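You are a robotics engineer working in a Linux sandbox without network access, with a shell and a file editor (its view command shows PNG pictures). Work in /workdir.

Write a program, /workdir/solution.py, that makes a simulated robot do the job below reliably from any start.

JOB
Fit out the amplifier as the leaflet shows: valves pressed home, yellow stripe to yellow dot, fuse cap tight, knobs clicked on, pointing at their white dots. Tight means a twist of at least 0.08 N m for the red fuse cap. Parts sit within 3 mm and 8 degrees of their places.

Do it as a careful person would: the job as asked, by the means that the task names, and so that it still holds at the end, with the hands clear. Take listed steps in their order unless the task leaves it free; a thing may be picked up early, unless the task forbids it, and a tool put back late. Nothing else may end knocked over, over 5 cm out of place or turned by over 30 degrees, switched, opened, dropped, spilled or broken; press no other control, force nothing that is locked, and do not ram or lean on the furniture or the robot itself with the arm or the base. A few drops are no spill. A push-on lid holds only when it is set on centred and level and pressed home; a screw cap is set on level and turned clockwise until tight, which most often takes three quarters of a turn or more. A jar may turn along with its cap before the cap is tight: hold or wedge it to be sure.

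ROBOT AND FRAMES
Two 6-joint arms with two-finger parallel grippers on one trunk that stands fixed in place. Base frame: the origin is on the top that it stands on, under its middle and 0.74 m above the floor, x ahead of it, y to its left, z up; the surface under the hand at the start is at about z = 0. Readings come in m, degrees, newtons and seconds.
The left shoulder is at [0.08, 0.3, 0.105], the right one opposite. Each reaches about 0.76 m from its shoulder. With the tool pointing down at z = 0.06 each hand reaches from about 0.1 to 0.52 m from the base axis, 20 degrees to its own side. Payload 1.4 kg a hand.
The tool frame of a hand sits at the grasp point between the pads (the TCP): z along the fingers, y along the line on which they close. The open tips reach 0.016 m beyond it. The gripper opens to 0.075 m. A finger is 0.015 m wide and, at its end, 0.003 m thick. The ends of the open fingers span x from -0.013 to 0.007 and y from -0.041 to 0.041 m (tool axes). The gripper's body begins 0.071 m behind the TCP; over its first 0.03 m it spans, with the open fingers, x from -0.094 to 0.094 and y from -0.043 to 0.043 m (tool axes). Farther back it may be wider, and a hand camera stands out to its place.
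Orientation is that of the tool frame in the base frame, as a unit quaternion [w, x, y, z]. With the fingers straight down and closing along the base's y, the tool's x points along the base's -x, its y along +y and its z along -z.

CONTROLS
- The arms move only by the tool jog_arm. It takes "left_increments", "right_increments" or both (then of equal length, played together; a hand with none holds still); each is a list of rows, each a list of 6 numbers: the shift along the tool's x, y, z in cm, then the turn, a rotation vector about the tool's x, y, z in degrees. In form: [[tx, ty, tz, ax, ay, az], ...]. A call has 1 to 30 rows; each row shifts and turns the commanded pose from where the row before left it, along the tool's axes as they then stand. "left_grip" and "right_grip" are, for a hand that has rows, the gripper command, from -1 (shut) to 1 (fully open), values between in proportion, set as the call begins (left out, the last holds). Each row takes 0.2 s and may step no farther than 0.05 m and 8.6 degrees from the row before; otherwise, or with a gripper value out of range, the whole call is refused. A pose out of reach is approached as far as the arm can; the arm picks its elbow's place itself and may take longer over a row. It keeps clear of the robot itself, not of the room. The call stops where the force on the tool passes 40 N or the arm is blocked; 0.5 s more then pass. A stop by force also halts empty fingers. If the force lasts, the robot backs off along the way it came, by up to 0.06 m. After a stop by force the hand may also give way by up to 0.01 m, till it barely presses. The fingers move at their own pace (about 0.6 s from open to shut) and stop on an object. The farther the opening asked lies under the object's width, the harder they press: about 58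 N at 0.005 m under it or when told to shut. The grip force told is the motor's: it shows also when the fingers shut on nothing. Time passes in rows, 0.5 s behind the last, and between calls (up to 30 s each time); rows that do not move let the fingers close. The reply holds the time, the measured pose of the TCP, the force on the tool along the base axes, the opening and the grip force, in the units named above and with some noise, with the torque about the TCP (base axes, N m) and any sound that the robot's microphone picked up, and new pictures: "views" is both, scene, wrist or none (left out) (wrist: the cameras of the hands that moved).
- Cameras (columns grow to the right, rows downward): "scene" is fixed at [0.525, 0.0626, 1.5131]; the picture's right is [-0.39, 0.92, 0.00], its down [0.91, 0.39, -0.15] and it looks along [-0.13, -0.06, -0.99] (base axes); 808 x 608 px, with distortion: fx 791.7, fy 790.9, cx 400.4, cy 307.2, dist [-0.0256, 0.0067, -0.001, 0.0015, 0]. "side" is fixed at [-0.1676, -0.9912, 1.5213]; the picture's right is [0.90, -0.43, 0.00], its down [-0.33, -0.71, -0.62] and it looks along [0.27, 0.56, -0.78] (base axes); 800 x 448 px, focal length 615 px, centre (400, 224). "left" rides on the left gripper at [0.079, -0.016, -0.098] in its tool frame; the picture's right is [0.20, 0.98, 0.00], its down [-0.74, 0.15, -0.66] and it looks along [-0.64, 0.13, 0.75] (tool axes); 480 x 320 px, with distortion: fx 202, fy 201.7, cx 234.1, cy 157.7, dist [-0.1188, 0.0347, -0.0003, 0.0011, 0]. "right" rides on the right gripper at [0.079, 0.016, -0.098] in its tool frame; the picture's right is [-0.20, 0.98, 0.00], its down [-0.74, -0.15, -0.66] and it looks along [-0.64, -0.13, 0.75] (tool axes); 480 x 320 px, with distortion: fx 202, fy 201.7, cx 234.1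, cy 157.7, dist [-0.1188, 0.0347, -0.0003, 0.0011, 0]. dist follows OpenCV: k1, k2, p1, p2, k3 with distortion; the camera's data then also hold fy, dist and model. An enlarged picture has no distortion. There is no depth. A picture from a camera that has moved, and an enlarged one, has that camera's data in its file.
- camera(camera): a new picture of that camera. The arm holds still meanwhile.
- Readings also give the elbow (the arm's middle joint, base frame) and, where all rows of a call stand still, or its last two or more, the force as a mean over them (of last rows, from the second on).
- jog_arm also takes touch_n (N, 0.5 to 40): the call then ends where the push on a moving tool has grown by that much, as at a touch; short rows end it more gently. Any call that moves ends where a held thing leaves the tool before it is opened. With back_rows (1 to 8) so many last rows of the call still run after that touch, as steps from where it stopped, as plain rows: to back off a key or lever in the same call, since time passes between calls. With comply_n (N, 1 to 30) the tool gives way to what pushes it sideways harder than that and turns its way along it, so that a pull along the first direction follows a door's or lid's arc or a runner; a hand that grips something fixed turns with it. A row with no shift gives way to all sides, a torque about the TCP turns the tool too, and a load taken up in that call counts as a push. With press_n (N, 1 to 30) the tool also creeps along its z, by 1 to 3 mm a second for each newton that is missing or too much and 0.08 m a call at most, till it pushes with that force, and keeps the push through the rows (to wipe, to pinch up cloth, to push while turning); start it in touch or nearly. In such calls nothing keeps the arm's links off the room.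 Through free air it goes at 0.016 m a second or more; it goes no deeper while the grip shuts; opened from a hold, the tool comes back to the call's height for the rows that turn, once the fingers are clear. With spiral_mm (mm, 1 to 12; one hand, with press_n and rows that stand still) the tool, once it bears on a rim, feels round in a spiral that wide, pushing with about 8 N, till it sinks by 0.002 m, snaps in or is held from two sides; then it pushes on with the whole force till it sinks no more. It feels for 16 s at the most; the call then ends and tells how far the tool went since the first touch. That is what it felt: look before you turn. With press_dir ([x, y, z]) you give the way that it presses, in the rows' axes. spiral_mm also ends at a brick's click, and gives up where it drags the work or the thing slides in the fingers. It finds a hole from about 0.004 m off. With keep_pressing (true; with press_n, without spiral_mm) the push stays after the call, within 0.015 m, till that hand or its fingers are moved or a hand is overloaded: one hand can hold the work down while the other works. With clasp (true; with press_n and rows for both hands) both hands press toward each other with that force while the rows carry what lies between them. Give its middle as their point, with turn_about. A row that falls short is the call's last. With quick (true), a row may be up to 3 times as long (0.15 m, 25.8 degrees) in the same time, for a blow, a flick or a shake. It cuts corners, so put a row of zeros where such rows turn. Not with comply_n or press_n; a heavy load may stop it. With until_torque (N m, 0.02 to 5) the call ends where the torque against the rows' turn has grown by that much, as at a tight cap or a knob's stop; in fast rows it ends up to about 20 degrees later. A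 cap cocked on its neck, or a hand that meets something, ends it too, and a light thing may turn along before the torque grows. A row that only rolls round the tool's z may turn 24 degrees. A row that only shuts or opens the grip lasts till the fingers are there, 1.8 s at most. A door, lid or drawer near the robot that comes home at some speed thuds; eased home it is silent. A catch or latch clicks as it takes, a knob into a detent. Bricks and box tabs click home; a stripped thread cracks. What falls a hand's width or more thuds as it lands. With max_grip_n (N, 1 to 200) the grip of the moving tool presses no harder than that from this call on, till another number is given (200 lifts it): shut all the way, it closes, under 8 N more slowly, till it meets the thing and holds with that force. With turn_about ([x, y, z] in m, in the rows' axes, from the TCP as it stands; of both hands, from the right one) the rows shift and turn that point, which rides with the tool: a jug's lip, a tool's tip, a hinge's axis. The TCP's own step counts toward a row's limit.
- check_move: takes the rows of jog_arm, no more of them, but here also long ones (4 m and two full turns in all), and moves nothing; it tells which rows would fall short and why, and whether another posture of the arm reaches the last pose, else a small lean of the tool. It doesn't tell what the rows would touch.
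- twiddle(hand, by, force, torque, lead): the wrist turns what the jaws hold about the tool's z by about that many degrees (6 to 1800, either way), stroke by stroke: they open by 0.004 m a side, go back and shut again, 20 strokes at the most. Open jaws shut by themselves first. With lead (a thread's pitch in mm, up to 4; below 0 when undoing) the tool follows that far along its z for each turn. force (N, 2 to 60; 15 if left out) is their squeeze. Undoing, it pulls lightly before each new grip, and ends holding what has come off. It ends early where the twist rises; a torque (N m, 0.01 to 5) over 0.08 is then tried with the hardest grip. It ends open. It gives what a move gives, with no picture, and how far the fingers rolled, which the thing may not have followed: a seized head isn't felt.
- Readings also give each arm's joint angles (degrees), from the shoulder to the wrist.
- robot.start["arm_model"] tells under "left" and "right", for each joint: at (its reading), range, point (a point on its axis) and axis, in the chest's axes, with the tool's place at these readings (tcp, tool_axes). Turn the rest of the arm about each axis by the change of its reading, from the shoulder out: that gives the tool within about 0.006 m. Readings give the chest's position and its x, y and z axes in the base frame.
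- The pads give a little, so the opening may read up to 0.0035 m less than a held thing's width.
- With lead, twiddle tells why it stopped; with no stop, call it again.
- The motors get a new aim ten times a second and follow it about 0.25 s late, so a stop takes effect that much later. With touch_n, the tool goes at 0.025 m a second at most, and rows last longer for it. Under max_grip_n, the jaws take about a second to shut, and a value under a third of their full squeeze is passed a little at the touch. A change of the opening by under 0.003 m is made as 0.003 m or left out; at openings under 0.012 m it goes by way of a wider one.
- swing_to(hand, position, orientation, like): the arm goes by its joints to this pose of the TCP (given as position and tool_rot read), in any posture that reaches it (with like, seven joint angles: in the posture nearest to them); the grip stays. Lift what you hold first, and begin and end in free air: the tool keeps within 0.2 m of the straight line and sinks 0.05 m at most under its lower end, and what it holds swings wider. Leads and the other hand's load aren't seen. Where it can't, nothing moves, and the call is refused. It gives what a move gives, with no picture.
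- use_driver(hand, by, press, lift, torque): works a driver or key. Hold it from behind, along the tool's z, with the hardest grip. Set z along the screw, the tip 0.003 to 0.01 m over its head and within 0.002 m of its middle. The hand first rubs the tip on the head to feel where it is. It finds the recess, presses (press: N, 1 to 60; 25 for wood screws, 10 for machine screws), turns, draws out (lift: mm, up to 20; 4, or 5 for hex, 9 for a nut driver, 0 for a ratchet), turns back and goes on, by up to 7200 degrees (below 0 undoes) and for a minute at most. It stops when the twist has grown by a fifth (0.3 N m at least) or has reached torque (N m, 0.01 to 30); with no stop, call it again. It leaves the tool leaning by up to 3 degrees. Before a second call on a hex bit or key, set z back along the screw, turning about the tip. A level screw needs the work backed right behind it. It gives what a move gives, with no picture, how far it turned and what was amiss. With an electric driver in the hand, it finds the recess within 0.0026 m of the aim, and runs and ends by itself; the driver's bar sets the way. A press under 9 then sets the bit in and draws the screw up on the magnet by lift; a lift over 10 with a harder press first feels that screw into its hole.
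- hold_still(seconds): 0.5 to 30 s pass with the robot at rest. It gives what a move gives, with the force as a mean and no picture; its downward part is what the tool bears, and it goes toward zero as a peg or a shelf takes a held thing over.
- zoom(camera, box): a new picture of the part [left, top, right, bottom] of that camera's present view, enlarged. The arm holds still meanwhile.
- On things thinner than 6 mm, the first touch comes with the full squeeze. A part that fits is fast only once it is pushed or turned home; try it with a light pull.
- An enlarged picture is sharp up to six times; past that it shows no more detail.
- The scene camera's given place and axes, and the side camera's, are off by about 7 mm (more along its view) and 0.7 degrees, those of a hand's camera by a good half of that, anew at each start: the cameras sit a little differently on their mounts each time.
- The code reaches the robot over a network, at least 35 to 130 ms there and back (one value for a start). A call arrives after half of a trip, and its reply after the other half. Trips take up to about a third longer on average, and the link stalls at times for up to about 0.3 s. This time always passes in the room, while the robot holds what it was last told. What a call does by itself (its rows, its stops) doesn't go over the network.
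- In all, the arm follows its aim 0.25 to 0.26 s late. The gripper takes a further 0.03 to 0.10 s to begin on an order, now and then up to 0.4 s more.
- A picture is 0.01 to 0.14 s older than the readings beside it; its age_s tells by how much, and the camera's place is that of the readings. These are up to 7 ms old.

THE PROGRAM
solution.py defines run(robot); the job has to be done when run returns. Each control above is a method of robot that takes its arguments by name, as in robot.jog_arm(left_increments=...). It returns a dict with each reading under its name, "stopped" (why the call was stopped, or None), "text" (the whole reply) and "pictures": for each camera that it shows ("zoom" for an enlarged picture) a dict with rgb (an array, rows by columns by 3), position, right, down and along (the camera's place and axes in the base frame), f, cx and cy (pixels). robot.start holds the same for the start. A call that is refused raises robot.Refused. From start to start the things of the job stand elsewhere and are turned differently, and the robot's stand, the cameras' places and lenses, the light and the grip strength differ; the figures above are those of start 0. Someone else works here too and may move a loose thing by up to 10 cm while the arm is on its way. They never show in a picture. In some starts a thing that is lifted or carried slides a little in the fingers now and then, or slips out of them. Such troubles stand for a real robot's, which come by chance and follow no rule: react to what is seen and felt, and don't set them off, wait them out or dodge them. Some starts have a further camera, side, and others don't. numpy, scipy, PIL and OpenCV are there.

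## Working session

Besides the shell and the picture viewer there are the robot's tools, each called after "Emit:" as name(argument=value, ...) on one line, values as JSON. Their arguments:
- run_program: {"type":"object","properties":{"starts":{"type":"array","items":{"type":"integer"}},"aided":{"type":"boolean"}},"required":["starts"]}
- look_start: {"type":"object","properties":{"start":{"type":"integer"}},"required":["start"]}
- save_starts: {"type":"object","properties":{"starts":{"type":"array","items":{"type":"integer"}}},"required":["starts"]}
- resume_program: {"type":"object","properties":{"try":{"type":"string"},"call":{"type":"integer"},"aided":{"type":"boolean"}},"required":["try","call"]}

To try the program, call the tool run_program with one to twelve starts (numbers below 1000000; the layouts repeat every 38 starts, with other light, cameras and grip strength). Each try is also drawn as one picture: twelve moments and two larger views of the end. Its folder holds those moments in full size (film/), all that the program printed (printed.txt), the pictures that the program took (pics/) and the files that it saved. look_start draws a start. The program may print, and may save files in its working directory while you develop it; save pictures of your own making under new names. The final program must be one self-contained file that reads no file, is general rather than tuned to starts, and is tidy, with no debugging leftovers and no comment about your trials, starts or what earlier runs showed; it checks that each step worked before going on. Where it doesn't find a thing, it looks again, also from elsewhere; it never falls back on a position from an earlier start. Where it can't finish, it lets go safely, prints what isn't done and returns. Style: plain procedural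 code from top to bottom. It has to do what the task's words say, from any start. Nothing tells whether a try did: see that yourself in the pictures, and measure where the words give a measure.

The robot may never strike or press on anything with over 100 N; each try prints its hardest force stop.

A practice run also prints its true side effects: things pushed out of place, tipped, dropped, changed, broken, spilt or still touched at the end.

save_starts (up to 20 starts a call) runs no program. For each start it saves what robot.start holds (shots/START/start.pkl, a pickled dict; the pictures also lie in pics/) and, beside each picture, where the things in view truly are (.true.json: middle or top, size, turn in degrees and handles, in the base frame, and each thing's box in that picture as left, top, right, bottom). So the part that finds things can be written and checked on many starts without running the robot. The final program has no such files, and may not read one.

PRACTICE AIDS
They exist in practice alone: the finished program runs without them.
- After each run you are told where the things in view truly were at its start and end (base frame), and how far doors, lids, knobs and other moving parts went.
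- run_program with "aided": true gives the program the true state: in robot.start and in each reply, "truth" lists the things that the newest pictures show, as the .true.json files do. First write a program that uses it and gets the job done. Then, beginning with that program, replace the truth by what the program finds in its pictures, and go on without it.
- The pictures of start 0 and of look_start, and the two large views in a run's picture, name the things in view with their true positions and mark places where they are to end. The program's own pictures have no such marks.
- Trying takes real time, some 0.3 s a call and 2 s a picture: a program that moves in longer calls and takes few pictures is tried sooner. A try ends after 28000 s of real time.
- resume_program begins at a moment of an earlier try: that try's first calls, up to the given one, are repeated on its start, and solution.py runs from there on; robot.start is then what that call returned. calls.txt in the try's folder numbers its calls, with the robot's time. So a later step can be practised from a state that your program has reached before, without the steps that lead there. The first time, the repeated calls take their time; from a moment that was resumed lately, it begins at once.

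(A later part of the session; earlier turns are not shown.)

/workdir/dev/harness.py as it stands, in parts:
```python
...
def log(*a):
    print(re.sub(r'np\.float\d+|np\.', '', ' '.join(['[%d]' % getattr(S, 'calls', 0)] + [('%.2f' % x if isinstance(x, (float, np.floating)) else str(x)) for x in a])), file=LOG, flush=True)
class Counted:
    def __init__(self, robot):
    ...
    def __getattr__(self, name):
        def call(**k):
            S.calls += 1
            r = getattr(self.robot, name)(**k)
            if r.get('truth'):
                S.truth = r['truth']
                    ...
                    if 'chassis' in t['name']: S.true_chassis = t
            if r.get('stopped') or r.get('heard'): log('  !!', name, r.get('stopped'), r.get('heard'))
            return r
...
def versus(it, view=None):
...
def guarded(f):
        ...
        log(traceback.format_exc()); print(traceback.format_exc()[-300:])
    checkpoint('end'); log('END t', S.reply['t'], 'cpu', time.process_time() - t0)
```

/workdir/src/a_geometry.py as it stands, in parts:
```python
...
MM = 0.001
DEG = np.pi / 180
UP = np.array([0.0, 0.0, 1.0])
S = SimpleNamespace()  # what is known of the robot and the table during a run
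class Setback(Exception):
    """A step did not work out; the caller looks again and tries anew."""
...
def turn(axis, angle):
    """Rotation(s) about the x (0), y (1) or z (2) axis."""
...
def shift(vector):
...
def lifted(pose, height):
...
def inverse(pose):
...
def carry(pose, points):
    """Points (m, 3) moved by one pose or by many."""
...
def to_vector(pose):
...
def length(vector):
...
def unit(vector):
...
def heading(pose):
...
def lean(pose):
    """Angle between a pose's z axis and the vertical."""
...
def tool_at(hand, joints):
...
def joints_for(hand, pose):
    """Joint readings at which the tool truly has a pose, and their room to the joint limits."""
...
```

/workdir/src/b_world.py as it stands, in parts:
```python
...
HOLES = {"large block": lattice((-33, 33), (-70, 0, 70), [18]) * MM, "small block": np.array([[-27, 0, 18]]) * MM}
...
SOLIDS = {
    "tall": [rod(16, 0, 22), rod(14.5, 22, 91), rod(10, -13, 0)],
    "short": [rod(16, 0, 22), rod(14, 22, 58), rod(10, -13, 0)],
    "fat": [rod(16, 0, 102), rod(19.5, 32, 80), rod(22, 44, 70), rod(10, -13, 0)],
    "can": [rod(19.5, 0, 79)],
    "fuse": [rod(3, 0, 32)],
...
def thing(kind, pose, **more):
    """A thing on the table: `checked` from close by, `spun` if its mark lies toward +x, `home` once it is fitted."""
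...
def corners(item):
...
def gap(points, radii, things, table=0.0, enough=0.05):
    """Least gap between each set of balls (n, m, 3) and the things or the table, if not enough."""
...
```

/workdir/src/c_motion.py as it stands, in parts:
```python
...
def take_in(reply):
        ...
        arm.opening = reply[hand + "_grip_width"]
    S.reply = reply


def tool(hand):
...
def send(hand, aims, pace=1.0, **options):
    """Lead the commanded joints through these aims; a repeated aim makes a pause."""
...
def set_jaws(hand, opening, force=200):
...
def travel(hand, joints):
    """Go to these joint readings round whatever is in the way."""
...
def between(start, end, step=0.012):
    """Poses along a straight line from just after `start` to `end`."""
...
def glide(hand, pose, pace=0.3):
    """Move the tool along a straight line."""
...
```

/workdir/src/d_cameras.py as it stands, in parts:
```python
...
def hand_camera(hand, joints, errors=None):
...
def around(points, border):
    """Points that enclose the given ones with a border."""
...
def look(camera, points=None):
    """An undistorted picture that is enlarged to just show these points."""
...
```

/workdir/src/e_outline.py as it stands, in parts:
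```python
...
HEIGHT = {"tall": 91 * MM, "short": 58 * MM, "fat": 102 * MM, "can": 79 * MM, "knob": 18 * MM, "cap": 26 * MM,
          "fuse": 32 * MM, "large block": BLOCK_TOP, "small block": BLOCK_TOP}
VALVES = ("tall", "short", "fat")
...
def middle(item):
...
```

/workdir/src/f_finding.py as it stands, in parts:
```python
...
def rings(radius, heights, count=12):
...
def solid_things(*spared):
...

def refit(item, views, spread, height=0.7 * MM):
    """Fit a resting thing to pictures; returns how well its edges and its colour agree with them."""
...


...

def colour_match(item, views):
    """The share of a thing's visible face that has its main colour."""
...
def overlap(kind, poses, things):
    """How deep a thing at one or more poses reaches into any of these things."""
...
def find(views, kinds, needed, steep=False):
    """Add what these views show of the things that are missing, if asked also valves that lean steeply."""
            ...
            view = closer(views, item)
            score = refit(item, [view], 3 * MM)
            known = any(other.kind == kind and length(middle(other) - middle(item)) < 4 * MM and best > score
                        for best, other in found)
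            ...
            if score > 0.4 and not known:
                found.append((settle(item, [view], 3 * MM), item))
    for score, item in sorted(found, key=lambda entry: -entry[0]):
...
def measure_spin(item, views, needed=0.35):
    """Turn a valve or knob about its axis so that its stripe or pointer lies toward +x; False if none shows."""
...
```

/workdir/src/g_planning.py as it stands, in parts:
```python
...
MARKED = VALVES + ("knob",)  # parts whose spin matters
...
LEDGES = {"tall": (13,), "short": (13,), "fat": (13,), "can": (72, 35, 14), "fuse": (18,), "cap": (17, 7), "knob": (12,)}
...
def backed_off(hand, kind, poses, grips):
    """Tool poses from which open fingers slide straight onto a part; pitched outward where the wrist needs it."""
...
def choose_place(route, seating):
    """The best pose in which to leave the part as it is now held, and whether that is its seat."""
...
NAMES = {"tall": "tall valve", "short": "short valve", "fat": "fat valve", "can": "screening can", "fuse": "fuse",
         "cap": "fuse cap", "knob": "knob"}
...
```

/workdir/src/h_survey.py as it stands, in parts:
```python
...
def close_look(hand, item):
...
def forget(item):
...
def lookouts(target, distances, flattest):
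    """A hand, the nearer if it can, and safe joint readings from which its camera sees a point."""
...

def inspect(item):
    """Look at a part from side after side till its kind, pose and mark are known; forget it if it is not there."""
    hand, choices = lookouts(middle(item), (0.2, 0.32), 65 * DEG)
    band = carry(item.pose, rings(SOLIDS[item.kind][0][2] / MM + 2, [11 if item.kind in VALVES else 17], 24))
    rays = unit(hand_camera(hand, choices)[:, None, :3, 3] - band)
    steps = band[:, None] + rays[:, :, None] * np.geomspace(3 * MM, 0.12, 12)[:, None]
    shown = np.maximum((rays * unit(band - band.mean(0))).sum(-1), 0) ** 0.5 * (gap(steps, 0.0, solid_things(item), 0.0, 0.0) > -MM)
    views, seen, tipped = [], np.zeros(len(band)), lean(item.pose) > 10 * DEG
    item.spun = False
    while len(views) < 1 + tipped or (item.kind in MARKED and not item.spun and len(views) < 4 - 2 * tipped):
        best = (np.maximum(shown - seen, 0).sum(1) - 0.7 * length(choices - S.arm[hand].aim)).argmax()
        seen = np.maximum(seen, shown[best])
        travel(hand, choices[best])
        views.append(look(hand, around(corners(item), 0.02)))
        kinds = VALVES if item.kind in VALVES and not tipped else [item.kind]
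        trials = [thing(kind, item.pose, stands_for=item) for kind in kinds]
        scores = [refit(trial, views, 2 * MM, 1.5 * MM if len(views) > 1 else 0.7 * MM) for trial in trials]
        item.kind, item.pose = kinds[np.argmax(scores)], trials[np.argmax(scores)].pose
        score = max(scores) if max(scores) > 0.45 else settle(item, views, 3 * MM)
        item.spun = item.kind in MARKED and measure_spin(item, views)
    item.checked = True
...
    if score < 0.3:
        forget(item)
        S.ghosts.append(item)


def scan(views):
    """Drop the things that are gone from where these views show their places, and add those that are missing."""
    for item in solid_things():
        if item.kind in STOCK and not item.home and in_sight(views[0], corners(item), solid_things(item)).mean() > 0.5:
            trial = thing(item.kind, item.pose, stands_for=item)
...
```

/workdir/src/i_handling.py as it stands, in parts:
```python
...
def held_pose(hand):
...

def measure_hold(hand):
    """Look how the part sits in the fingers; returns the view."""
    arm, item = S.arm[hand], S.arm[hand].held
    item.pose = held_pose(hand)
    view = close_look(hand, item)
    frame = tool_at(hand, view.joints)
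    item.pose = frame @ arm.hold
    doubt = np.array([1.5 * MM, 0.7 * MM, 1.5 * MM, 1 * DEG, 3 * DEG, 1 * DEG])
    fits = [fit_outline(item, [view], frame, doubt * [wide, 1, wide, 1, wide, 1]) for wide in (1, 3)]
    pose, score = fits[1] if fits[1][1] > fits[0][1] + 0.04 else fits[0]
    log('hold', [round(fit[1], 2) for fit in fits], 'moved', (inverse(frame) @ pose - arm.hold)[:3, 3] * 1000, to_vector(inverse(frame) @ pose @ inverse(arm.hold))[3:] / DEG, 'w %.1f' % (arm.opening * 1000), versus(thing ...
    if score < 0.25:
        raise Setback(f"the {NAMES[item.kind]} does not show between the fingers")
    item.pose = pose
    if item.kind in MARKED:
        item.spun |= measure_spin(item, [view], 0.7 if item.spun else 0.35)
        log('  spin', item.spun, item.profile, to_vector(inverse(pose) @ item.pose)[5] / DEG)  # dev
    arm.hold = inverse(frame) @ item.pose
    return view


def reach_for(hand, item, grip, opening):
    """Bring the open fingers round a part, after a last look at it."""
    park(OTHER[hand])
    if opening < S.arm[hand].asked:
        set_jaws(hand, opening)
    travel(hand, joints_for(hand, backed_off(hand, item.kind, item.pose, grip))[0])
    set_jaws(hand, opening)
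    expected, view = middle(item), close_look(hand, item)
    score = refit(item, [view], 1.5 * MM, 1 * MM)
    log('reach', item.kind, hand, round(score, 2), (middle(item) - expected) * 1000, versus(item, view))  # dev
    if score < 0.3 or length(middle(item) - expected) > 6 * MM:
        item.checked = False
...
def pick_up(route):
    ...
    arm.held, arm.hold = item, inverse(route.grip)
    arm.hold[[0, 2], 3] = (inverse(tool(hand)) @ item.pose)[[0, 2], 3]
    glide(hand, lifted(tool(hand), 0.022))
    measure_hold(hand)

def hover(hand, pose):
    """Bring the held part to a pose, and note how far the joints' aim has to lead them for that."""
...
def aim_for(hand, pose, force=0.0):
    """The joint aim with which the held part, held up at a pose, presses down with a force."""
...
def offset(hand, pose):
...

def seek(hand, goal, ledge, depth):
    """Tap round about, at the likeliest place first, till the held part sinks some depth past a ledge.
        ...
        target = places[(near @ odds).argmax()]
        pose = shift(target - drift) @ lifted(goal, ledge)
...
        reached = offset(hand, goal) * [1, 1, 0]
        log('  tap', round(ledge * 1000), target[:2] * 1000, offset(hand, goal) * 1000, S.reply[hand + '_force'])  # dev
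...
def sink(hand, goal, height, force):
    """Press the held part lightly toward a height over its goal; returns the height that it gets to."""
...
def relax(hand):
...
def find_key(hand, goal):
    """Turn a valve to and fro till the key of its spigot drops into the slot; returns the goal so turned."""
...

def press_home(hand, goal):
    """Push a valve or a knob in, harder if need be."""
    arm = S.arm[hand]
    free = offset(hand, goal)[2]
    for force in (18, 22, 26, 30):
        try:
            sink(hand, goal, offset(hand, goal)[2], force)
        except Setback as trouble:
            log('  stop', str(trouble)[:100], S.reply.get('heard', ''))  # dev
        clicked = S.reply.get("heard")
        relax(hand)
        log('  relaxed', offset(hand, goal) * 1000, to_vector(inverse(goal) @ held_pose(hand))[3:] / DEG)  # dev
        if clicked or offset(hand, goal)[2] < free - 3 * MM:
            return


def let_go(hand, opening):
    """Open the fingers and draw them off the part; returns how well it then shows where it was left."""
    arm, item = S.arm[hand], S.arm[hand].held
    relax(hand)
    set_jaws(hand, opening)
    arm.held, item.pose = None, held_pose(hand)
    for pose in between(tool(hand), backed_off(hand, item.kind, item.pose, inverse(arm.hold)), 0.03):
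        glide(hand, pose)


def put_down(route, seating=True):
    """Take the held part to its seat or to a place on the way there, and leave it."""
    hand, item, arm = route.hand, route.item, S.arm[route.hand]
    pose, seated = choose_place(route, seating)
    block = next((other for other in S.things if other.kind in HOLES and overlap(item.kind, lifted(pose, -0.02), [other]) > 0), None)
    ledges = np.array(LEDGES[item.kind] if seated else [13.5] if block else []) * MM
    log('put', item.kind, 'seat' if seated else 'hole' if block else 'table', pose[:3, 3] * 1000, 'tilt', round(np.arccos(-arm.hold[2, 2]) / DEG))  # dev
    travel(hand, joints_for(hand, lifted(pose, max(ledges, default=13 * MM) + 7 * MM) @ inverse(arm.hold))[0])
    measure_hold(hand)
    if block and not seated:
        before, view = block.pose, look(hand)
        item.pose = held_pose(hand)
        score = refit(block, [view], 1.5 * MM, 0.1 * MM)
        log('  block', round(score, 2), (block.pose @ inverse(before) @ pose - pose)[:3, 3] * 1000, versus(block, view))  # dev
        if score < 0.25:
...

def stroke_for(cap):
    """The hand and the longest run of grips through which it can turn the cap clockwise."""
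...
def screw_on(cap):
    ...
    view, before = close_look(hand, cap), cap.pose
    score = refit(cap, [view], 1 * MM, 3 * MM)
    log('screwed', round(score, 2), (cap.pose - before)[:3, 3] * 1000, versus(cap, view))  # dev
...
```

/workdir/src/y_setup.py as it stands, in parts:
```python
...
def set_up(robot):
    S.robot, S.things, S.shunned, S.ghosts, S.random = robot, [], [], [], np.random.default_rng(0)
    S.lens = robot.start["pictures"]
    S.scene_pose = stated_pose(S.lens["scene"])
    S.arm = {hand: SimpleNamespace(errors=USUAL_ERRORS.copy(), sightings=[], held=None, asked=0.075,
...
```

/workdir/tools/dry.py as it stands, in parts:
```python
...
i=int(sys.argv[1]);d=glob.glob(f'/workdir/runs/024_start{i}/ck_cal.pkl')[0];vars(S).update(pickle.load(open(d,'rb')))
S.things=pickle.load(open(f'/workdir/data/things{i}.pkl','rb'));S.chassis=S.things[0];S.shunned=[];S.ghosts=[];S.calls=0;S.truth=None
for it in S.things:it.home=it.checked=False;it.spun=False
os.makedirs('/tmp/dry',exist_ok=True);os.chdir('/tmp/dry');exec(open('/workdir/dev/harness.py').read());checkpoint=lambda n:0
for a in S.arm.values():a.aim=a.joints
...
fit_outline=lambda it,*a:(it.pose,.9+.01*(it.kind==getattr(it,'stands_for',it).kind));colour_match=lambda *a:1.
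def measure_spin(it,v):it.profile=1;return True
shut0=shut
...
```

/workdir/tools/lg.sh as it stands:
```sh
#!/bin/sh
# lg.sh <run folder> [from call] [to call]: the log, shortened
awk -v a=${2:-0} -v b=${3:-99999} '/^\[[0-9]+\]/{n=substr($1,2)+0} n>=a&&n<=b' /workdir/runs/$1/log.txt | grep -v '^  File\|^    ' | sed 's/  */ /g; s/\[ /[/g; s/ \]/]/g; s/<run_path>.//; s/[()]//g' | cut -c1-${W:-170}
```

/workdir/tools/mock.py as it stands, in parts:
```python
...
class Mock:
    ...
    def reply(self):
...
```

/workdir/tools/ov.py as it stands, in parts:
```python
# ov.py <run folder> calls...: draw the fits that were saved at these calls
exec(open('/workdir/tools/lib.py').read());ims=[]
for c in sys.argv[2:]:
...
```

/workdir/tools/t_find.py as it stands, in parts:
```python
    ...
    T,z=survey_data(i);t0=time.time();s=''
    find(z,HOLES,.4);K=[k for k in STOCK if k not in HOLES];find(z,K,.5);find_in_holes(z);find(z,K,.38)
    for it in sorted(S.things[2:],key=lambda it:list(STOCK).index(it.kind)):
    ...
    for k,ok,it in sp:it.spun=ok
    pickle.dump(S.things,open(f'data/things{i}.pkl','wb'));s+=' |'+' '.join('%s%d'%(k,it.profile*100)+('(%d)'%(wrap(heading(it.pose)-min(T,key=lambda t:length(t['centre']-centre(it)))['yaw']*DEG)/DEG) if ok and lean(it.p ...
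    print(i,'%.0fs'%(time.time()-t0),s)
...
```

```bash
cd /workdir && tools/lg.sh 027_start38 145; tools/lg.sh 027_start39 120 | grep -v 'spin True\|!!'
```

```text
[149] reach tall left 0.62 [-1. 0.9 -0.2] | err [0.3 -0.6 -1.9] lean 1/0 spin 0
[163] hold [0.65, 0.67] moved [-0.1 0.5 0.2] [-0.6 -0.3 0.1] w 27.0 | err [-0.3 -0.6 -1.4] lean 0/1 spin 0
[163] spin True 0.29 0.00
[163] put tall seat [411. 171.8 66.] tilt 10
[165] hold [0.67, 0.69] moved [0.3 0.1 -1.2] [-0.1 0.4 0.] w 27.0 | err [-0.1 -0.9 -0.8] lean 1/1 spin -0
[165] spin True 0.31 0.00
[170] tap 13 [0. 0.] [-1.5 0.8 11.8] [0.4, 0.3, 4.6]
[171] tap 13 [0.5 0.] [-0.7 1.3 11.7] [0.4, 0.1, 4.8]
[172] tap 13 [0.5 -0.5] [-1.2 0.8 11.7] [0.3, -1.0, 3.7]
[173] tap 13 [0.5 -0.5] [0.4 0.6 9.8] [1.4, -0.8, 3.4]
[174] sink 5 9 [-0.3 0.2 4.4] [-1.1, -0.7, 6.0] 
[175] sink 4 18 [-0.4 -0.3 1.8] [0.1, 0.3, 14.9] 
[176] relaxed [-0.1 -0.7 3.6] [0.5 -0.3 0.1]
[177] !! jog_arm None snap
[177] sink 4 22 [-0.8 -1.3 -2.9] [1.3, -0.7, 16.9] snap
[178] relaxed [-0.2 -0.8 -0.7] [0.4 -0.3 0.1]
[179] hold [0.73, 0.73] moved [-0.4 0.3 -0.8] [-0.7 -2.1 0.1] w 27.0 | err [-0.6 0.1 0.5] lean 3/1 spin 0
[179] spin True 0.46 0.00
[186] left 0.62 [-1.7 -0.2 -2.7 0.3 -0. 0.] False | err [1.8 -0.7 -2.7] lean 0/1 spin -0
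[186] Traceback most recent call last:
Setback: the tall valve is not in its seat

[186] END t 298.50 cpu 34.22
[122] reach tall left 0.56 [-1.9 -3.2 0.9] | err [-3. -0.8 -1.2] lean 0/0 spin -1
[133] hold [0.73, 0.73] moved [-0.9 0.6 -1.1] [-0.2 -0.5 0.] w 27.0 | err [-3.2 -0.7 -0.1] lean 1/0 spin -1
[133] put tall seat [308.1 319.4 66.] tilt 1
[135] hold [0.75, 0.75] moved [0.1 0.2 -0.7] [-0.3 -0.4 -0.] w 27.0 | err [-2.4 -0.4 0.4] lean 1/0 spin -1
[137] tap 13 [0. 0.] [-0.2 -0.2 8.3] [-0.9, -0.6, 2.2]
[138] sink 5 9 [0. -1.2 4.9] [1.4, 0.5, 9.7] 
[139] sink 5 18 [-0.2 -1.2 2.8] [0.6, 0.4, 16.9] 
[140] relaxed [-0.2 0.3 4.6] [0.1 -0.2 0.3]
[141] sink 5 22 [-0.2 -1.8 -1.5] [0.4, -0.4, 16.8] snap
[142] relaxed [-0.3 -0.2 0.3] [0.1 -0.3 0.1]
[143] hold [0.75, 0.74] moved [-0.6 0.1 -0.5] [-0.2 -1.3 -0.] w 27.0 | err [-3. 0.2 0.8] lean 1/1 spin -1
[150] left 0.66 [0. -0.5 -1.1 0.2 -0.1 1.1] True | err [-2.3 -0.2 -1.1] lean 0/1 spin 0
[150] === leg tall left cost 4.1 at [0.3 0.6 0.] lean 91 tilt 45 h 38 open 43.00 t 233.30
[153] reach tall left 0.56 [-1.7 0.5 -1.1] | err [-5.6 0.7 -1.3] lean 88/92
[168] hold [0.72, 0.73] moved [-2.6 1.3 -3.5] [-0.7 -2.5 -0.6] w 27.2 | err [-7.2 0.2 0.7] lean 91/92
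[168] put tall hole [222.3 491.6 16.1] tilt 47
[170] hold [0.66, 0.67] moved [0.3 0.2 -0.4] [-0.1 -0.1 -0.1] w 27.2 | err [-3.3 -2.4 3.5] lean 1/2 spin -3
[171] block 0.68 [0.5 -1.7 0.1] | err [-2.1 -1.8 -1.8] lean 0/0
[174] tap 14 [0. 0.] [-2.7 -1.3 4.5] [-0.7, -0.2, 3.4]
[175] sink 0 2 [2.1 0.2 4.3] [0.2, -0.1, 3.8] 
[180] left 0.60 [-1.4 0.3 0.2 0.1 0.1 -0.] False | err [-3.9 -1.3 -1.5] lean 0/0 spin -3
[180] === leg tall left cost 0.0 at [0.2 0.5 0.1] lean 0 tilt 0 h 38 open 43.00 t 269.20
[183] reach tall left 0.67 [0.7 -0. -0.3] | err [-3.2 -1.3 -1.8] lean 0/0 spin -3
[196] hold [0.7, 0.75] moved [-0.1 0.4 -2.8] [0.1 -1.2 -0.] w 27.5 | err [-2.6 -2.5 1.3] lean 1/0 spin -3
[196] put tall seat [309.5 261.4 66.] tilt 1
[199] hold [0.76, 0.77] moved [-0. -0. -0.5] [0. -0.4 -0.] w 27.5 | err [-1.4 0.4 0.9] lean 1/1 spin -3
[203] tap 13 [0. 0.] [-0.9 -1.9 9.2] [0.4, 1.1, 2.9]
[204] sink 5 9 [-0.7 -1.3 5.3] [1.3, 0.6, 9.4] 
[205] sink 5 18 [-1.4 -1.4 3.7] [0.3, 0.4, 15.2] 
[206] relaxed [0. 0.3 5.2] [0.1 -0.3 0.1]
[207] sink 5 22 [-1.9 -1.4 2.5] [0.1, 0.9, 18.8] 
[208] relaxed [0.1 0.5 4.6] [0.2 -0.1 0.2]
[209] sink 5 26 [-2.5 -0.2 -1.7] [0.8, 1.0, 19.4] snap
[210] relaxed [0.3 1.6 0.7] [0.2 -0.4 -0.]
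[211] hold [0.71, 0.71] moved [-0.3 -0.3 -0.7] [0.1 -1. 0.] w 27.5 | err [-1.8 1.8 1.3] lean 1/0 spin -2
[218] left 0.70 [0.5 -0.2 0.2 -0. 0.1 -0.] False | err [-1.9 0.4 0.2] lean 0/0 spin -2
[218] === leg tall left cost 4.3 at [0.2 0.6 0.] lean 92 tilt 56 h 38 open 43.00 t 321.70
[221] reach tall left 0.68 [-0.8 -1.1 0.6] | err [-5. -2.5 0.4] lean 92/92
[235] hold [0.69, 0.65] moved [0.5 0.4 -0.7] [-0.1 0.8 -0.] w 27.2 | err [-6.8 -1.8 1.6] lean 91/92
[235] put tall hole [222.8 489.9 16.2] tilt 55
[238] hold [0.62, 0.62] moved [2.2 0.5 2.4] [-0.2 1.9 -0.2] w 27.2 | err [-2.4 -1.5 2.5] lean 1/1 spin 0
[239] block 0.65 [-1.1 0.3 0.1] | err [-3. -1.2 -1.7] lean 0/0
[242] tap 14 [0. 0.] [-3.1 -0.3 4.2] [0.1, -0.1, 3.3]
[243] sink 0 2 [0.1 0.6 3.7] [-1.4, -1.7, 4.1] 
[248] left 0.47 [-1. -2.8 0.4 -0.1 -0. 0.] False | err [3.9 -4.8 -1.2] lean 0/0 spin -0
[248] === leg tall left cost 0.0 at [0.2 0.5 0.1] lean 0 tilt 0 h 38 open 43.00 t 359.40
[251] reach tall left 0.41 [-3.2 -0.1 -0.] | err [0.7 -5. -1.3] lean 0/0 spin -0
[264] hold [0.74, 0.75] moved [-4.8 0.8 -2.8] [-0.6 -1.4 -0.] w 27.2 | err [-3.1 -2.3 1.5] lean 2/1 spin -1
[264] put tall seat [311. 203.4 66.] tilt 2
[267] hold [0.76, 0.76] moved [-0.1 0. -0.2] [-0. -0.1 -0.] w 27.2 | err [-0. 1.5 1.2] lean 0/1 spin -2
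[273] tap 13 [0. 0.] [-0.5 -1.1 9.] [0.1, 0.1, 3.6]
[274] sink 5 9 [-0.9 -1.5 5.7] [1.0, -0.3, 8.8] 
[275] sink 6 18 [-1.5 -1.6 3.9] [0.4, 0.8, 15.7] 
[276] relaxed [-0.3 -0.2 5.7] [0.1 -0.5 -0.3]
[277] sink 6 22 [-2.1 -2.1 2.6] [2.1, 0.1, 18.6] 
[278] relaxed [-0.2 -0.3 4.8] [0.1 -0.5 -0.]
[279] sink 5 26 [-2.5 -1. -1.7] [0.2, 1.3, 20.3] snap
[280] relaxed [0.3 0.7 1.] [0.1 -0.6 0.2]
[281] hold [0.72, 0.72] moved [-0.8 -0.1 0.3] [0.3 -0.8 -0.] w 27.2 | err [-1.4 1.1 0.5] lean 1/1 spin -2
[287] left 0.69 [0.5 -0.1 -0.1 -0.1 -0.3 0.] False | err [-1.6 0.2 -0.1] lean 0/1 spin -2
[287] === leg tall left cost 7.8 at [0.3 0.6 0.] lean 92 tilt 90 h 38 open 43.00 t 414.80
[291] reach tall left 0.70 [-1.4 1.4 0.1] | err [-4.3 -0.6 0.8] lean 91/92
[299] hold [0.75, 0.75] moved [1.4 0.6 -0.6] [-0.2 0.1 0.3] w 28.8 | err [-3.9 -1.9 1.3] lean 90/92
[299] spin False 0.10 0.00
[299] put tall table [502.7 380.6 17.1] tilt 90
[302] hold [0.71, 0.71] moved [0.3 -0.1 -0.] [0. 0.3 0.2] w 28.8 | err [-3.8 1.1 1.] lean 92/94
[302] spin False 0.03 0.00
[309] sink 0 2 [-1. -0.1 1.2] [1.0, 1.2, 0.1] 
[314] left 0.70 [1.1 1.6 2.1 0.2 -1.3 0.1] False | err [-3.4 1.9 -0.6] lean 91/92
[318] inspect tall 2 [0.62] 0.62 spun True 0.64 | err [-2.3 1.8 -2.9] lean 92/92
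[318] === leg tall left cost 5.1 at [0.5 0.4 0.] lean 92 tilt 45 h 55 open 43.00 t 459.40
[321] reach tall left 0.55 [-0.6 0.1 -0.9] | err [-2.7 2. -4.2] lean 88/92
[335] hold [0.66, 0.66] moved [-1.6 2.2 -1.8] [-1.1 -0.2 -0.7] w 27.2 | err [-3.5 3.9 -1.1] lean 89/92
[335] put tall hole [291.8 424.2 16.3] tilt 45
[338] hold [0.67, 0.62] moved [-0.4 -0.5 -1.] [0.2 -0.6 0.1] w 27.2 | err [-3.8 -2. 3.7] lean 1/3 spin 8
[339] block 0.26 [-0.9 0.6 0.] | err [-3.8 -0.6 -1.6] lean 0/0
[341] tap 14 [0. 0.] [-3.6 0.6 5.] [-0.8, -1.4, 3.1]
[342] sink 0 2 [0.6 -0.3 5.1] [-0.4, 1.1, 4.5] 
[347] left 0.49 [1. 3.3 -0.4 -0.6 -0.1 0.] False | err [-2.3 -2.3 -2.] lean 1/0 spin 6
[347] === leg tall left cost 0.0 at [0.3 0.4 0.1] lean 1 tilt 0 h 38 open 43.00 t 495.10
[350] reach tall left 0.69 [-0.7 1.3 0.9] | err [-3. -1. -1.1] lean 1/0 spin 6
[359] hold [0.73, 0.74] moved [-0.5 0.9 -0.8] [-0.5 -1.4 -0.] w 27.5 | err [-3. -1.7 0.4] lean 1/1 spin 7
[359] put tall seat [312.4 145.4 66.] tilt 2
[362] hold [0.76, 0.76] moved [0.1 -0.3 -0.7] [-0.1 -0.3 -0.] w 27.2 | err [-1.4 -0.1 0.2] lean 1/1 spin 7
[365] tap 13 [0. 0.] [-0.1 -1. 9.6] [1.0, 0.1, 4.0]
[366] sink 5 9 [-0.3 -0.8 4.2] [0.7, -0.6, 8.1] 
[367] sink 4 18 [-1. -1.1 1.9] [0.6, -0.1, 16.1] 
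[368] relaxed [-0.2 0.8 4.1] [0. -0.2 0.]
[370] stop the left arm stopped: stopped in row 11 left hand: the force on the tool passed its limit at 40 N 
[371] relaxed [-0.3 0.2 -0.1] [-0.1 -0. -0.1]
[372] hold [0.54, 0.54] moved [-0.7 -0.3 0.2] [0.2 -0.9 0.] w 27.2 | err [-2. -0.1 -0.4] lean 1/0 spin 7
[379] left 0.71 [0.4 -0.1 0.1 0. -0.3 0.] False | err [-1.5 -0.6 0.1] lean 0/1 spin 7
[379] === leg fat left cost 0.1 at [0.4 0.4 0.1] lean 0 tilt 10 h 56 open 58.00 t 537.30
[382] reach fat left 0.56 [-0.7 -1.7 1.6] | err [-3.2 0.5 0.9] lean 0/0 spin 0
[395] hold [0.62, 0.64] moved [-2.3 0.1 -0.6] [-0.2 -2.2 0.] w 42.5 | err [-4.5 0.2 1.9] lean 2/0 spin 1
[395] put fat seat [314.2 77.5 66.] tilt 8
[397] hold [0.65, 0.65] moved [0.5 0.1 -2.2] [-0.2 -0.8 0.] w 42.5 | err [-1.3 4.1 3.] lean 1/2 spin 0
[400] tap 13 [0. 0.] [-0.6 -0.5 9.2] [-2.6, 0.4, 1.9]
[401] sink 5 9 [0.4 0.2 7.5] [-0.1, -0.1, 10.2] 
[402] sink 5 9 [0.6 0.2 7.4] [0.6, -0.1, 10.1] 
[403] sink 5 9 [0.1 -0.5 6.9] [-0.7, 0.6, 8.1] 
[404] sink 5 9 [0.1 -0.6 6.8] [-0.1, 0.0, 10.0] 
[405] sink 5 9 [0.5 1.2 6.6] [-1.4, 2.2, 8.7] 
[406] sink 7 18 [0. 0.9 5.7] [0.3, 0.8, 18.1] 
[407] relaxed [0.6 1.4 7.5] [-0.6 -0.1 -2.4]
[408] sink 7 22 [-0.5 1.2 5.1] [-0.5, 1.9, 20.3] 
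[409] relaxed [-0.5 1.6 7.7] [-0.6 -0.1 -1.9]
[410] sink 8 26 [-1.2 0.8 4.8] [0.4, 1.1, 22.8] 
[411] relaxed [0. 2.2 7.9] [-0.7 -0.2 -1.7]
[412] sink 8 30 [-2.5 2.4 2.4] [-1.4, 0.9, 26.2] 
[413] relaxed [-0.9 1.9 7.5] [-0.9 -0.2 -1.7]
[414] hold [0.63, 0.64] moved [-2.1 0.9 0.2] [-1. -2.4 0.1] w 42.5 | err [-2.4 2.2 2.9] lean 2/1 spin 0
[421] left 0.56 [-0.7 -0.6 4.3 -0.1 0.2 -0.] False | err [-0.4 -0.2 -0.2] lean 0/1 spin -7
[421] Traceback most recent call last:
Setback: the fat valve is not in its seat

[421] END t 600.50 cpu 54.33
```

```bash
cd /workdir && python3 tools/ov.py 027_start39 196 397 170 251 339 421
```

```text
(no output)
```

View /workdir/view/a.png

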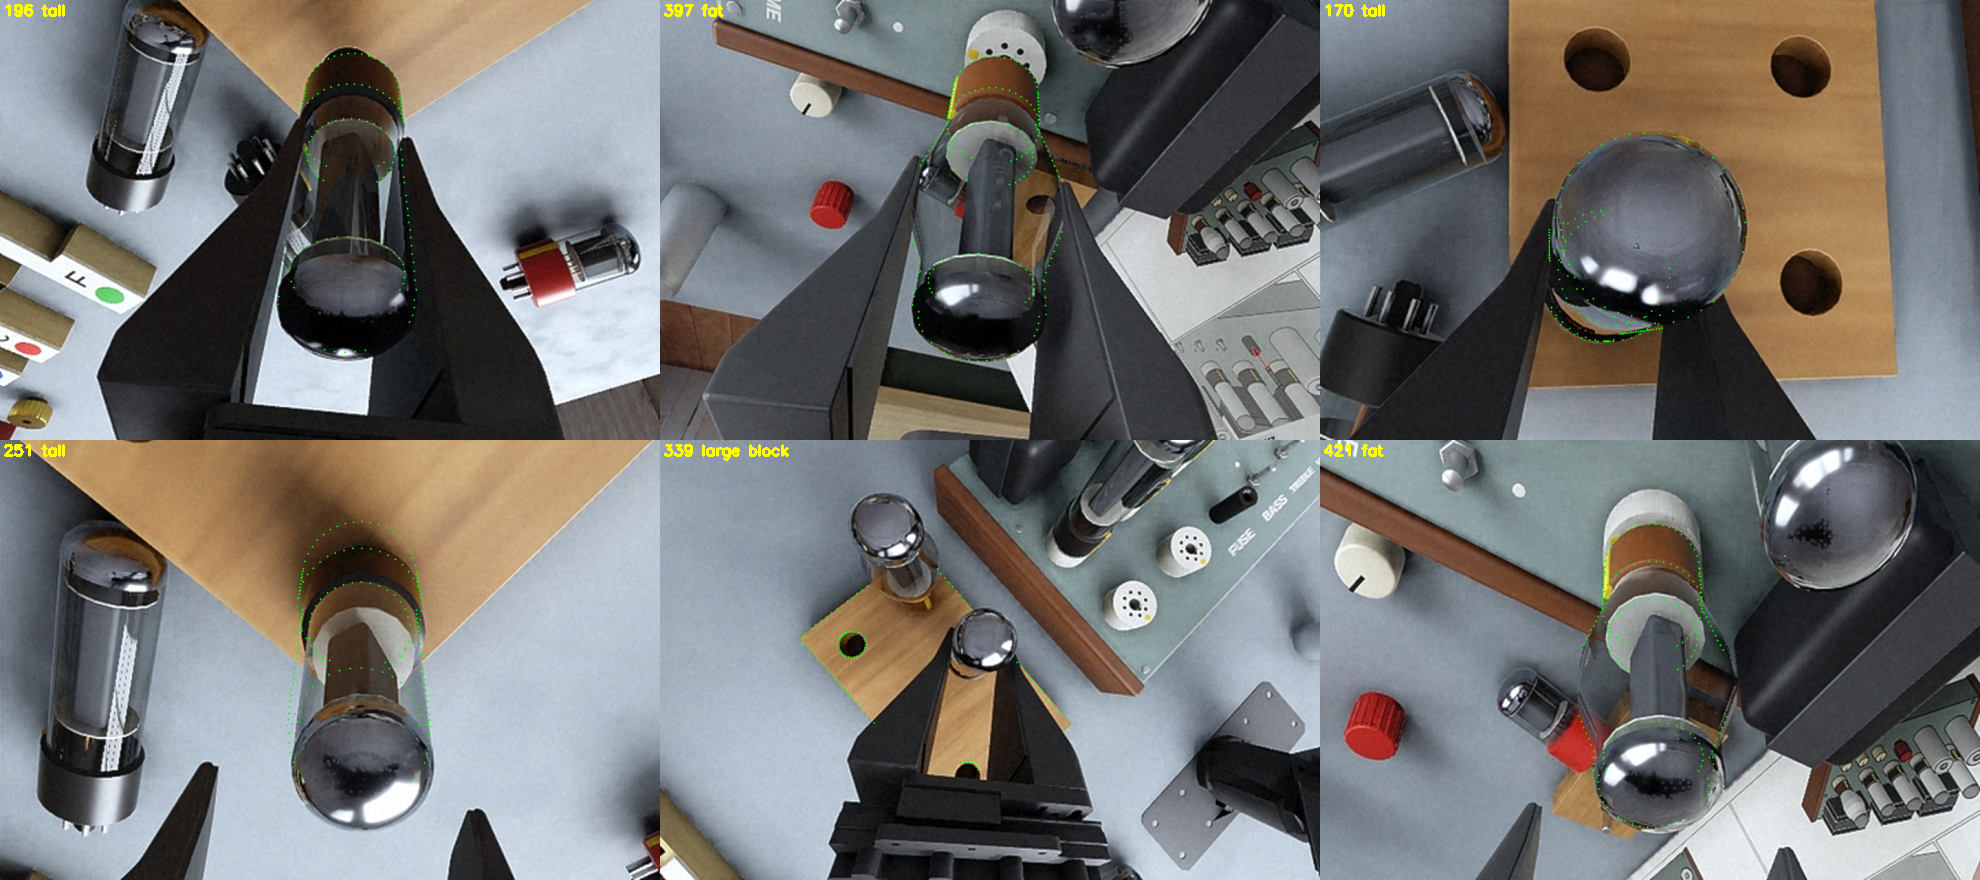

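```bash
cd /workdir && python3 - <<'EOF'
p='src/f_finding.py';s=open(p).read()
a=s.index('def refit(item');b=s.index('def colour_match')
s=s[:a]+'''def refit(item, views, spread, height=0.0):
    """Fit a resting thing to pictures; returns how well its edges and its colour agree with them.

    It keeps its height and lean unless a doubt of the `height` is given.
    """
    axis, tipped = item.pose[:3, 2], lean(item.pose) > 10 * DEG
    frame = shift(middle(item)) @ turn(2, np.arctan2(axis[1], axis[0]))
    swivel = spread / 0.1 if item.kind in HOLES else 2 * spread / HEIGHT[item.kind] * tipped
    tipping = 0.75 * swivel * tipped * (height > 0)
    doubt = np.maximum([spread * (1 + tipped), spread, height, tipping * (lean(item.pose) < 1), tipping, swivel], 1e-6)
    item.pose, edges = fit_outline(item, views, frame, doubt, solid_things(item))
    return edges * np.clip(0.6 + 0.7 * colour_match(item, views), 0, 1)


def settle(item, views, spread, height=0.0):
    """Refit a thing from several starts round about and keep the best."""
    offsets = np.vstack([np.zeros(3), rings(3 * spread / MM, [0], 6)])
    trials = [thing(item.kind, shift(offset) @ item.pose, stands_for=item) for offset in offsets]
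    scores = [refit(trial, views, spread, height) for trial in trials]
    item.pose = trials[np.argmax(scores)].pose
    return refit(item, views, 1.5 * MM, height)


def slack(item):
    """The doubt of a loose thing's height: none if it stands, some if it lies and may lean on something."""
    return 1.2 * MM * (lean(item.pose) > 10 * DEG)


'''+s[b:]
s=s.replace("score = refit(item, [view], 3 * MM)\n","score = refit(item, [view], 3 * MM, slack(item))\n").replace("settle(item, [view], 3 * MM), item)","settle(item, [view], 3 * MM, slack(item)), item)")
open(p,'w').write(s)

p='src/h_survey.py';s=open(p).read()
a=s.index('def inspect(item');b=s.index('def scan(')
s=s[:a]+'''def inspect(item):
    """Look at a part from side after side till its kind, pose and mark are known; forget it if it is not there."""
    hand, choices = lookouts(middle(item), (0.2, 0.32), 65 * DEG)
    band = carry(item.pose, rings(SOLIDS[item.kind][0][2] / MM + 2, [11 if item.kind in VALVES else 17], 24))
    rays = unit(hand_camera(hand, choices)[:, None, :3, 3] - band)
    steps = band[:, None] + rays[:, :, None] * np.geomspace(3 * MM, 0.12, 12)[:, None]
    shown = np.maximum((rays * unit(band - band.mean(0))).sum(-1), 0) ** 0.5
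    shown *= gap(steps, 0.0, solid_things(item), 0.0, 0.0) > -MM
    if item.spun and item.kind in VALVES:
        shown[:, 0] *= 8  # the stripe should be there
    views, seen, tipped = [], np.zeros(len(band)), lean(item.pose) > 10 * DEG
    marked = item.kind not in MARKED
    while len(views) < (2 if tipped else 1 if marked else 4):
        best = (np.maximum(shown - seen, 0).sum(1) - 0.7 * length(choices - S.arm[hand].aim)).argmax()
        seen = np.maximum(seen, shown[best])
        travel(hand, choices[best])
        views.append(look(hand, around(corners(item), 0.02)))
        kinds = VALVES if item.kind in VALVES and not tipped else [item.kind]
        trials = [thing(kind, item.pose, stands_for=item) for kind in kinds]
        scores = [refit(trial, views, 2 * MM, slack(item) * (len(views) > 1)) for trial in trials]
        item.kind, item.pose = kinds[np.argmax(scores)], trials[np.argmax(scores)].pose
        score = max(scores) if max(scores) > 0.6 else settle(item, views, 2.5 * MM, slack(item))
        marked = item.kind not in MARKED or measure_spin(item, views, 0.35 if tipped or len(views) > 2 else 0.6)
    item.checked, item.spun = True, marked
    log('inspect', item.kind, len(views), [round(v, 2) for v in scores], round(score, 2), 'spun', item.spun, getattr(item, 'profile', 0), versus(item, views[-1]))  # dev
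    if score < 0.3:
        forget(item)
        S.ghosts.append(item)


'''+s[b:]
open(p,'w').write(s)

p='src/c_motion.py';s=open(p).read()
s=s.replace("    S.reply = reply\n","    S.reply, S.clicked = reply, S.clicked or \"snap\" in str(reply.get(\"heard\"))\n")
open(p,'w').write(s)
p='src/y_setup.py';s=open(p).read()
s=s.replace("    S.lens = robot.start[\"pictures\"]\n","    S.lens, S.clicked = robot.start[\"pictures\"], False\n")
open(p,'w').write(s)

p='src/i_handling.py';s=open(p).read()
a=s.index('def measure_hold');b=s.index('def reach_for')
s=s[:a]+'''def measure_hold(hand):
    """Look how the part sits in the fingers.

    The picture tells little of depth, so the part keeps the height at which it was gripped unless it has plainly slid.
    """
    arm, item = S.arm[hand], S.arm[hand].held
    item.pose = held_pose(hand)
    view = close_look(hand, item)
    frame = tool_at(hand, view.joints)
    item.pose, level = frame @ arm.gripped, frame @ turn(1, arm.upward)
    firm, slid = (fit_outline(item, [view], level, np.array(doubt) * np.repeat([MM, DEG], 3))
                  for doubt in ((1.5, 0.7, 0.05, 1, 2, 1), (4, 0.7, 4, 1, 9, 1)))
    moved = length(middle(thing(item.kind, slid[0])) - middle(thing(item.kind, firm[0])))
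    has_slid = slid[1] > firm[1] + (0.02 if moved > 5 * MM else 0.1)
    item.pose, score = slid if has_slid else firm
    log('hold', round(firm[1], 2), round(slid[1], 2), 'apart %.1f' % (moved * 1000), 'SLID' * bool(has_slid), 'moved', (inverse(frame) @ item.pose - arm.gripped)[:3, 3] * 1000, to_vector(inverse(frame) @ item.pose @ inverse(arm.gripped))[3:] / DEG, 'w %.1f' % (arm.opening * 1000), versus(item, view))  # dev
    if score < 0.25:
        raise Setback(f"the {NAMES[item.kind]} does not show between the fingers")
    before = item.pose  # dev
    if item.kind in MARKED and measure_spin(item, [view], 0.7 if item.spun else 0.35):
        log('  spin', item.profile, to_vector(inverse(before) @ item.pose)[5] / DEG)  # dev
        item.spun = True
    arm.hold = inverse(frame) @ item.pose
    if has_slid:
        arm.gripped = arm.hold
    arm.gripped = arm.gripped @ turn(2, heading(inverse(arm.gripped) @ arm.hold))


'''+s[b:]
s=s.replace("    score = refit(item, [view], 1.5 * MM, 1 * MM)\n","    score = settle(item, [view], 1.5 * MM)\n").replace("length(middle(item) - expected) > 6 * MM:","length(middle(item) - expected) > 8 * MM:")
s=s.replace('''    arm.hold[[0, 2], 3] = (inverse(tool(hand)) @ item.pose)[[0, 2], 3]
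''','''    arm.hold[[0, 2], 3] = (inverse(tool(hand)) @ item.pose)[[0, 2], 3]
    arm.gripped, arm.upward = arm.hold, np.arctan2(*tool(hand)[2, [0, 2]])
''')
s=s.replace('''def seek(hand, goal''','''def tap(hand, pose, depth, first=()):
    """Lower the held part lightly from just over a pose to some depth under it."""
    send(hand, [*first] + [aim_for(hand, lifted(pose, 4 * MM))] * 2 + [aim_for(hand, lifted(pose, -depth), 4)] * 2, 0.12)


def feel_height(hand, goal, ledge):
    """Touch down beside the socket's hole to learn how low the valve truly hangs."""
    arm, beside = S.arm[hand], shift(8 * MM * goal[:3, 0]) @ lifted(goal, ledge)
    hover(hand, lifted(beside, 6 * MM))
    tap(hand, beside, 3 * MM)
    error = offset(hand, beside)[2] + 0.5 * MM
    log('  felt', offset(hand, beside) * 1000, S.reply[hand + '_force'])  # dev
    send(hand, [aim_for(hand, lifted(beside, error + 5 * MM))], 0.12)
    if error > -4.5 * MM:
        arm.gripped = arm.hold = arm.hold @ shift(-error * UP)


def seek(hand, goal''')
s=s.replace("        send(hand, aims + [aim_for(hand, lifted(pose, 4 * MM))] * 2 + [aim_for(hand, lifted(pose, -depth), 4)] * 2, 0.12)\n","        tap(hand, pose, depth, aims)\n").replace("        pose = shift(target - drift) @ lifted(goal, ledge)\n        tap(hand, pose, depth, aims)\n","        tap(hand, shift(target - drift) @ lifted(goal, ledge), depth, aims)\n")
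a=s.index('def press_home');b=s.index('def stroke_for')
s=s[:a]+'''def press_home(hand, goal):
    """Push a valve or a knob in, harder if need be, till it snaps home."""
    free, S.clicked = offset(hand, goal)[2], False
    for force in (20, 25, 30):
        try:
            sink(hand, goal, offset(hand, goal)[2], force)
        except Setback as trouble:
            log('  stop', str(trouble)[:100], S.clicked)  # dev
        relax(hand)
        log('  relaxed', offset(hand, goal) * 1000, to_vector(inverse(goal) @ held_pose(hand))[3:] / DEG)  # dev
        if S.clicked or offset(hand, goal)[2] < free - 3 * MM:
            return
    raise Setback(f"the {NAMES[S.arm[hand].held.kind]} does not snap home")


def let_go(hand, opening):
    """Open the fingers and draw them off the part."""
    arm, item = S.arm[hand], S.arm[hand].held
    relax(hand)
    set_jaws(hand, opening)
    arm.held, item.pose = None, held_pose(hand)
    for pose in between(tool(hand), backed_off(hand, item.kind, item.pose, inverse(arm.hold)), 0.03):
        glide(hand, pose)


def carry_over(hand, pose, height):
    """Take the held part to some height over a pose, and look again how it is held."""
    log('put', S.arm[hand].held.kind, pose[:3, 3] * 1000, 'lean', round(lean(pose) / DEG), 'tilt', round(np.arccos(-S.arm[hand].hold[2, 2]) / DEG))  # dev
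    travel(hand, joints_for(hand, lifted(pose, height) @ inverse(S.arm[hand].hold))[0])
    measure_hold(hand)


def set_aside(hand, pose, opening):
    """Leave the held part in a hole of a block or on the table."""
    item = S.arm[hand].held
    carry_over(hand, pose, 20 * MM)
    block = next((other for other in S.things if other.kind in HOLES and overlap(item.kind, lifted(pose, -0.02), [other]) > 0), None)
    if block:
        trial, view = thing(block.kind, block.pose, stands_for=block), look(hand)
        score = refit(trial, [view], 1.5 * MM)
        log('  block', round(score, 2), (trial.pose @ inverse(block.pose) @ pose - pose)[:3, 3] * 1000, versus(trial, view))  # dev
        if score > 0.4:
            pose, block.pose = trial.pose @ inverse(block.pose) @ pose, trial.pose
        pose = seek(hand, pose, 13.5 * MM, 6 * MM)
    else:
        hover(hand, lifted(pose, 5 * MM))
    if sink(hand, pose, 0.0, 2.5) > 8 * MM:
        raise Setback(f"the {NAMES[item.kind]} does not go down")
    let_go(hand, opening)
    item.pose, view = shift((item.pose - pose)[:3, 3] * [1, 1, 0]) @ pose, close_look(hand, item)
    score = settle(item, [view], 1.5 * MM)
    log('left', round(score, 2), (item.pose - pose)[:3, 3] * 1000, versus(item, view))  # dev
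    item.checked = score > 0.4 and item.kind not in VALVES


def insert(hand, seat, opening):
    """Fit the held part into its seat, let go, and check that it is there."""
    item, goal = S.arm[hand].held, seat
    ledges = np.array(LEDGES[item.kind]) * MM
    carry_over(hand, seat, ledges[0] + 7 * MM)
    if item.kind in VALVES:
        feel_height(hand, seat, ledges[0])
    for ledge in ledges:
        goal = seek(hand, goal, ledge, 3 * MM)
    if item.kind in VALVES:
        goal = find_key(hand, goal)
    elif sink(hand, goal, 0.0, 3) > 4 * MM:
        raise Setback(f"the {NAMES[item.kind]} does not go down")
    if item.kind in MARKED:
        press_home(hand, goal)
    let_go(hand, opening)
    seat = lifted(seat, -4 * MM * (item.kind == "fuse"))
    item.pose, view = seat, close_look(hand, item)
    score = refit(item, [view], 0.7 * MM, 2 * MM)
    spun = item.kind in MARKED and measure_spin(item, [view], 0.7)  # dev
    log('seated', round(score, 2), to_vector(inverse(seat) @ item.pose) * np.repeat([1000, 1 / DEG], 3), spun, versus(item, view))  # dev
    if score < 0.25 or abs(item.pose[2, 3] - seat[2, 3]) > 4 * MM:
        item.checked = False
        raise Setback(f"the {NAMES[item.kind]} is not in its seat")
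    item.pose, item.home = seat, True


def put_down(route, seating=True):
    pose, seated = choose_place(route, seating)
    (insert if seated else set_aside)(route.hand, pose, route.width + 8 * MM)


'''+s[b:]
s=s.replace("    score = refit(cap, [view], 1 * MM, 3 * MM)","    score = refit(cap, [view], 0.7 * MM, 2 * MM)")
open(p,'w').write(s)

p='dev/harness.py';s=open(p).read()
s=s.replace("            r = getattr(self.robot, name)(**k)\n","            t0 = time.time(); r = getattr(self.robot, name)(**k)\n            w = WALL.setdefault(name, [0, 0]); w[0] += 1; w[1] += time.time() - t0\n").replace("class Counted:","WALL = {}\nclass Counted:").replace("'cpu', time.process_time() - t0)","'cpu', time.process_time() - t0, {k: (n, round(w)) for k, (n, w) in WALL.items()})")
s=s.replace("if r.get('stopped') or r.get('heard'): log('  !!', name, r.get('stopped'), r.get('heard'))","if r.get('stopped') or r.get('heard') not in (None, 'snap'): log('  !!', name, r.get('stopped'), r.get('heard'))")
open(p,'w').write(s)
p='tools/dry.py';s=open(p).read();s=s.replace("S.shunned=[];S.ghosts","S.clicked=False;S.shunned=[];S.ghosts").replace("def measure_spin(it,v)","def measure_spin(it,v,n=0)");open(p,'w').write(s)
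p='tools/t_find.py';s=open(p).read();s=s.replace("find(z,K,.38)","find(z,K,.38,True)").replace("'data/things{i}.pkl','wb'","'data/things{i}.pkl','wb'");open(p,'w').write(s)
EOF
export OMP_NUM_THREADS=1 OPENBLAS_NUM_THREADS=1; python3 tools/dry.py 38; tail -3 /tmp/dry/log.txt | cut -c1-200; tools/par.sh t_find 38 49 | sed 's/|.*//'
```

```text
robot time 1215 calls 637 cpu 37
[751]   relaxed [-37.5 -12.3 -53.6] [-3.1 10.9 -0.5]
[755] seated 0.91 [0. 0. 0. 0. 0. 0.] True 
[757] END t 1214.80 cpu 37.22 {'jog_arm': (637, 0), 'zoom': (120, 0)}
Traceback (most recent call last):
  File "/workdir/tools/t_find.py", line 6, in <module>
    find(z,HOLES,.4);K=[k for k in STOCK if k not in HOLES];find(z,K,.5);find_in_holes(z);find(z,K,.38,True)
    ~~~~^^^^^^^^^^^^
  File "/workdir/src/f_finding.py", line 255, in find
    known 
                                                                                                  ^^^^^^^^
AttributeError: 'types.SimpleNamespace' object has no attribute 'ghosts'
Traceback (most recent call last):
  File "/workdir/tools/t_find.py", line 6, in <module>
    find(z,HOLES,.4);K=[k for k in STOCK if k not in HOLES];find(z,K,.5);find_in_holes(z);find(z,K,.38,True)
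    ~~~~^^^^^^^^^^^^
  File "/workdir/src/f_finding.py", line 255, in find
    known 
                                                                                                  ^^^^^^^^
AttributeError: 'types.SimpleNamespace' object has no attribute 'ghosts'
```

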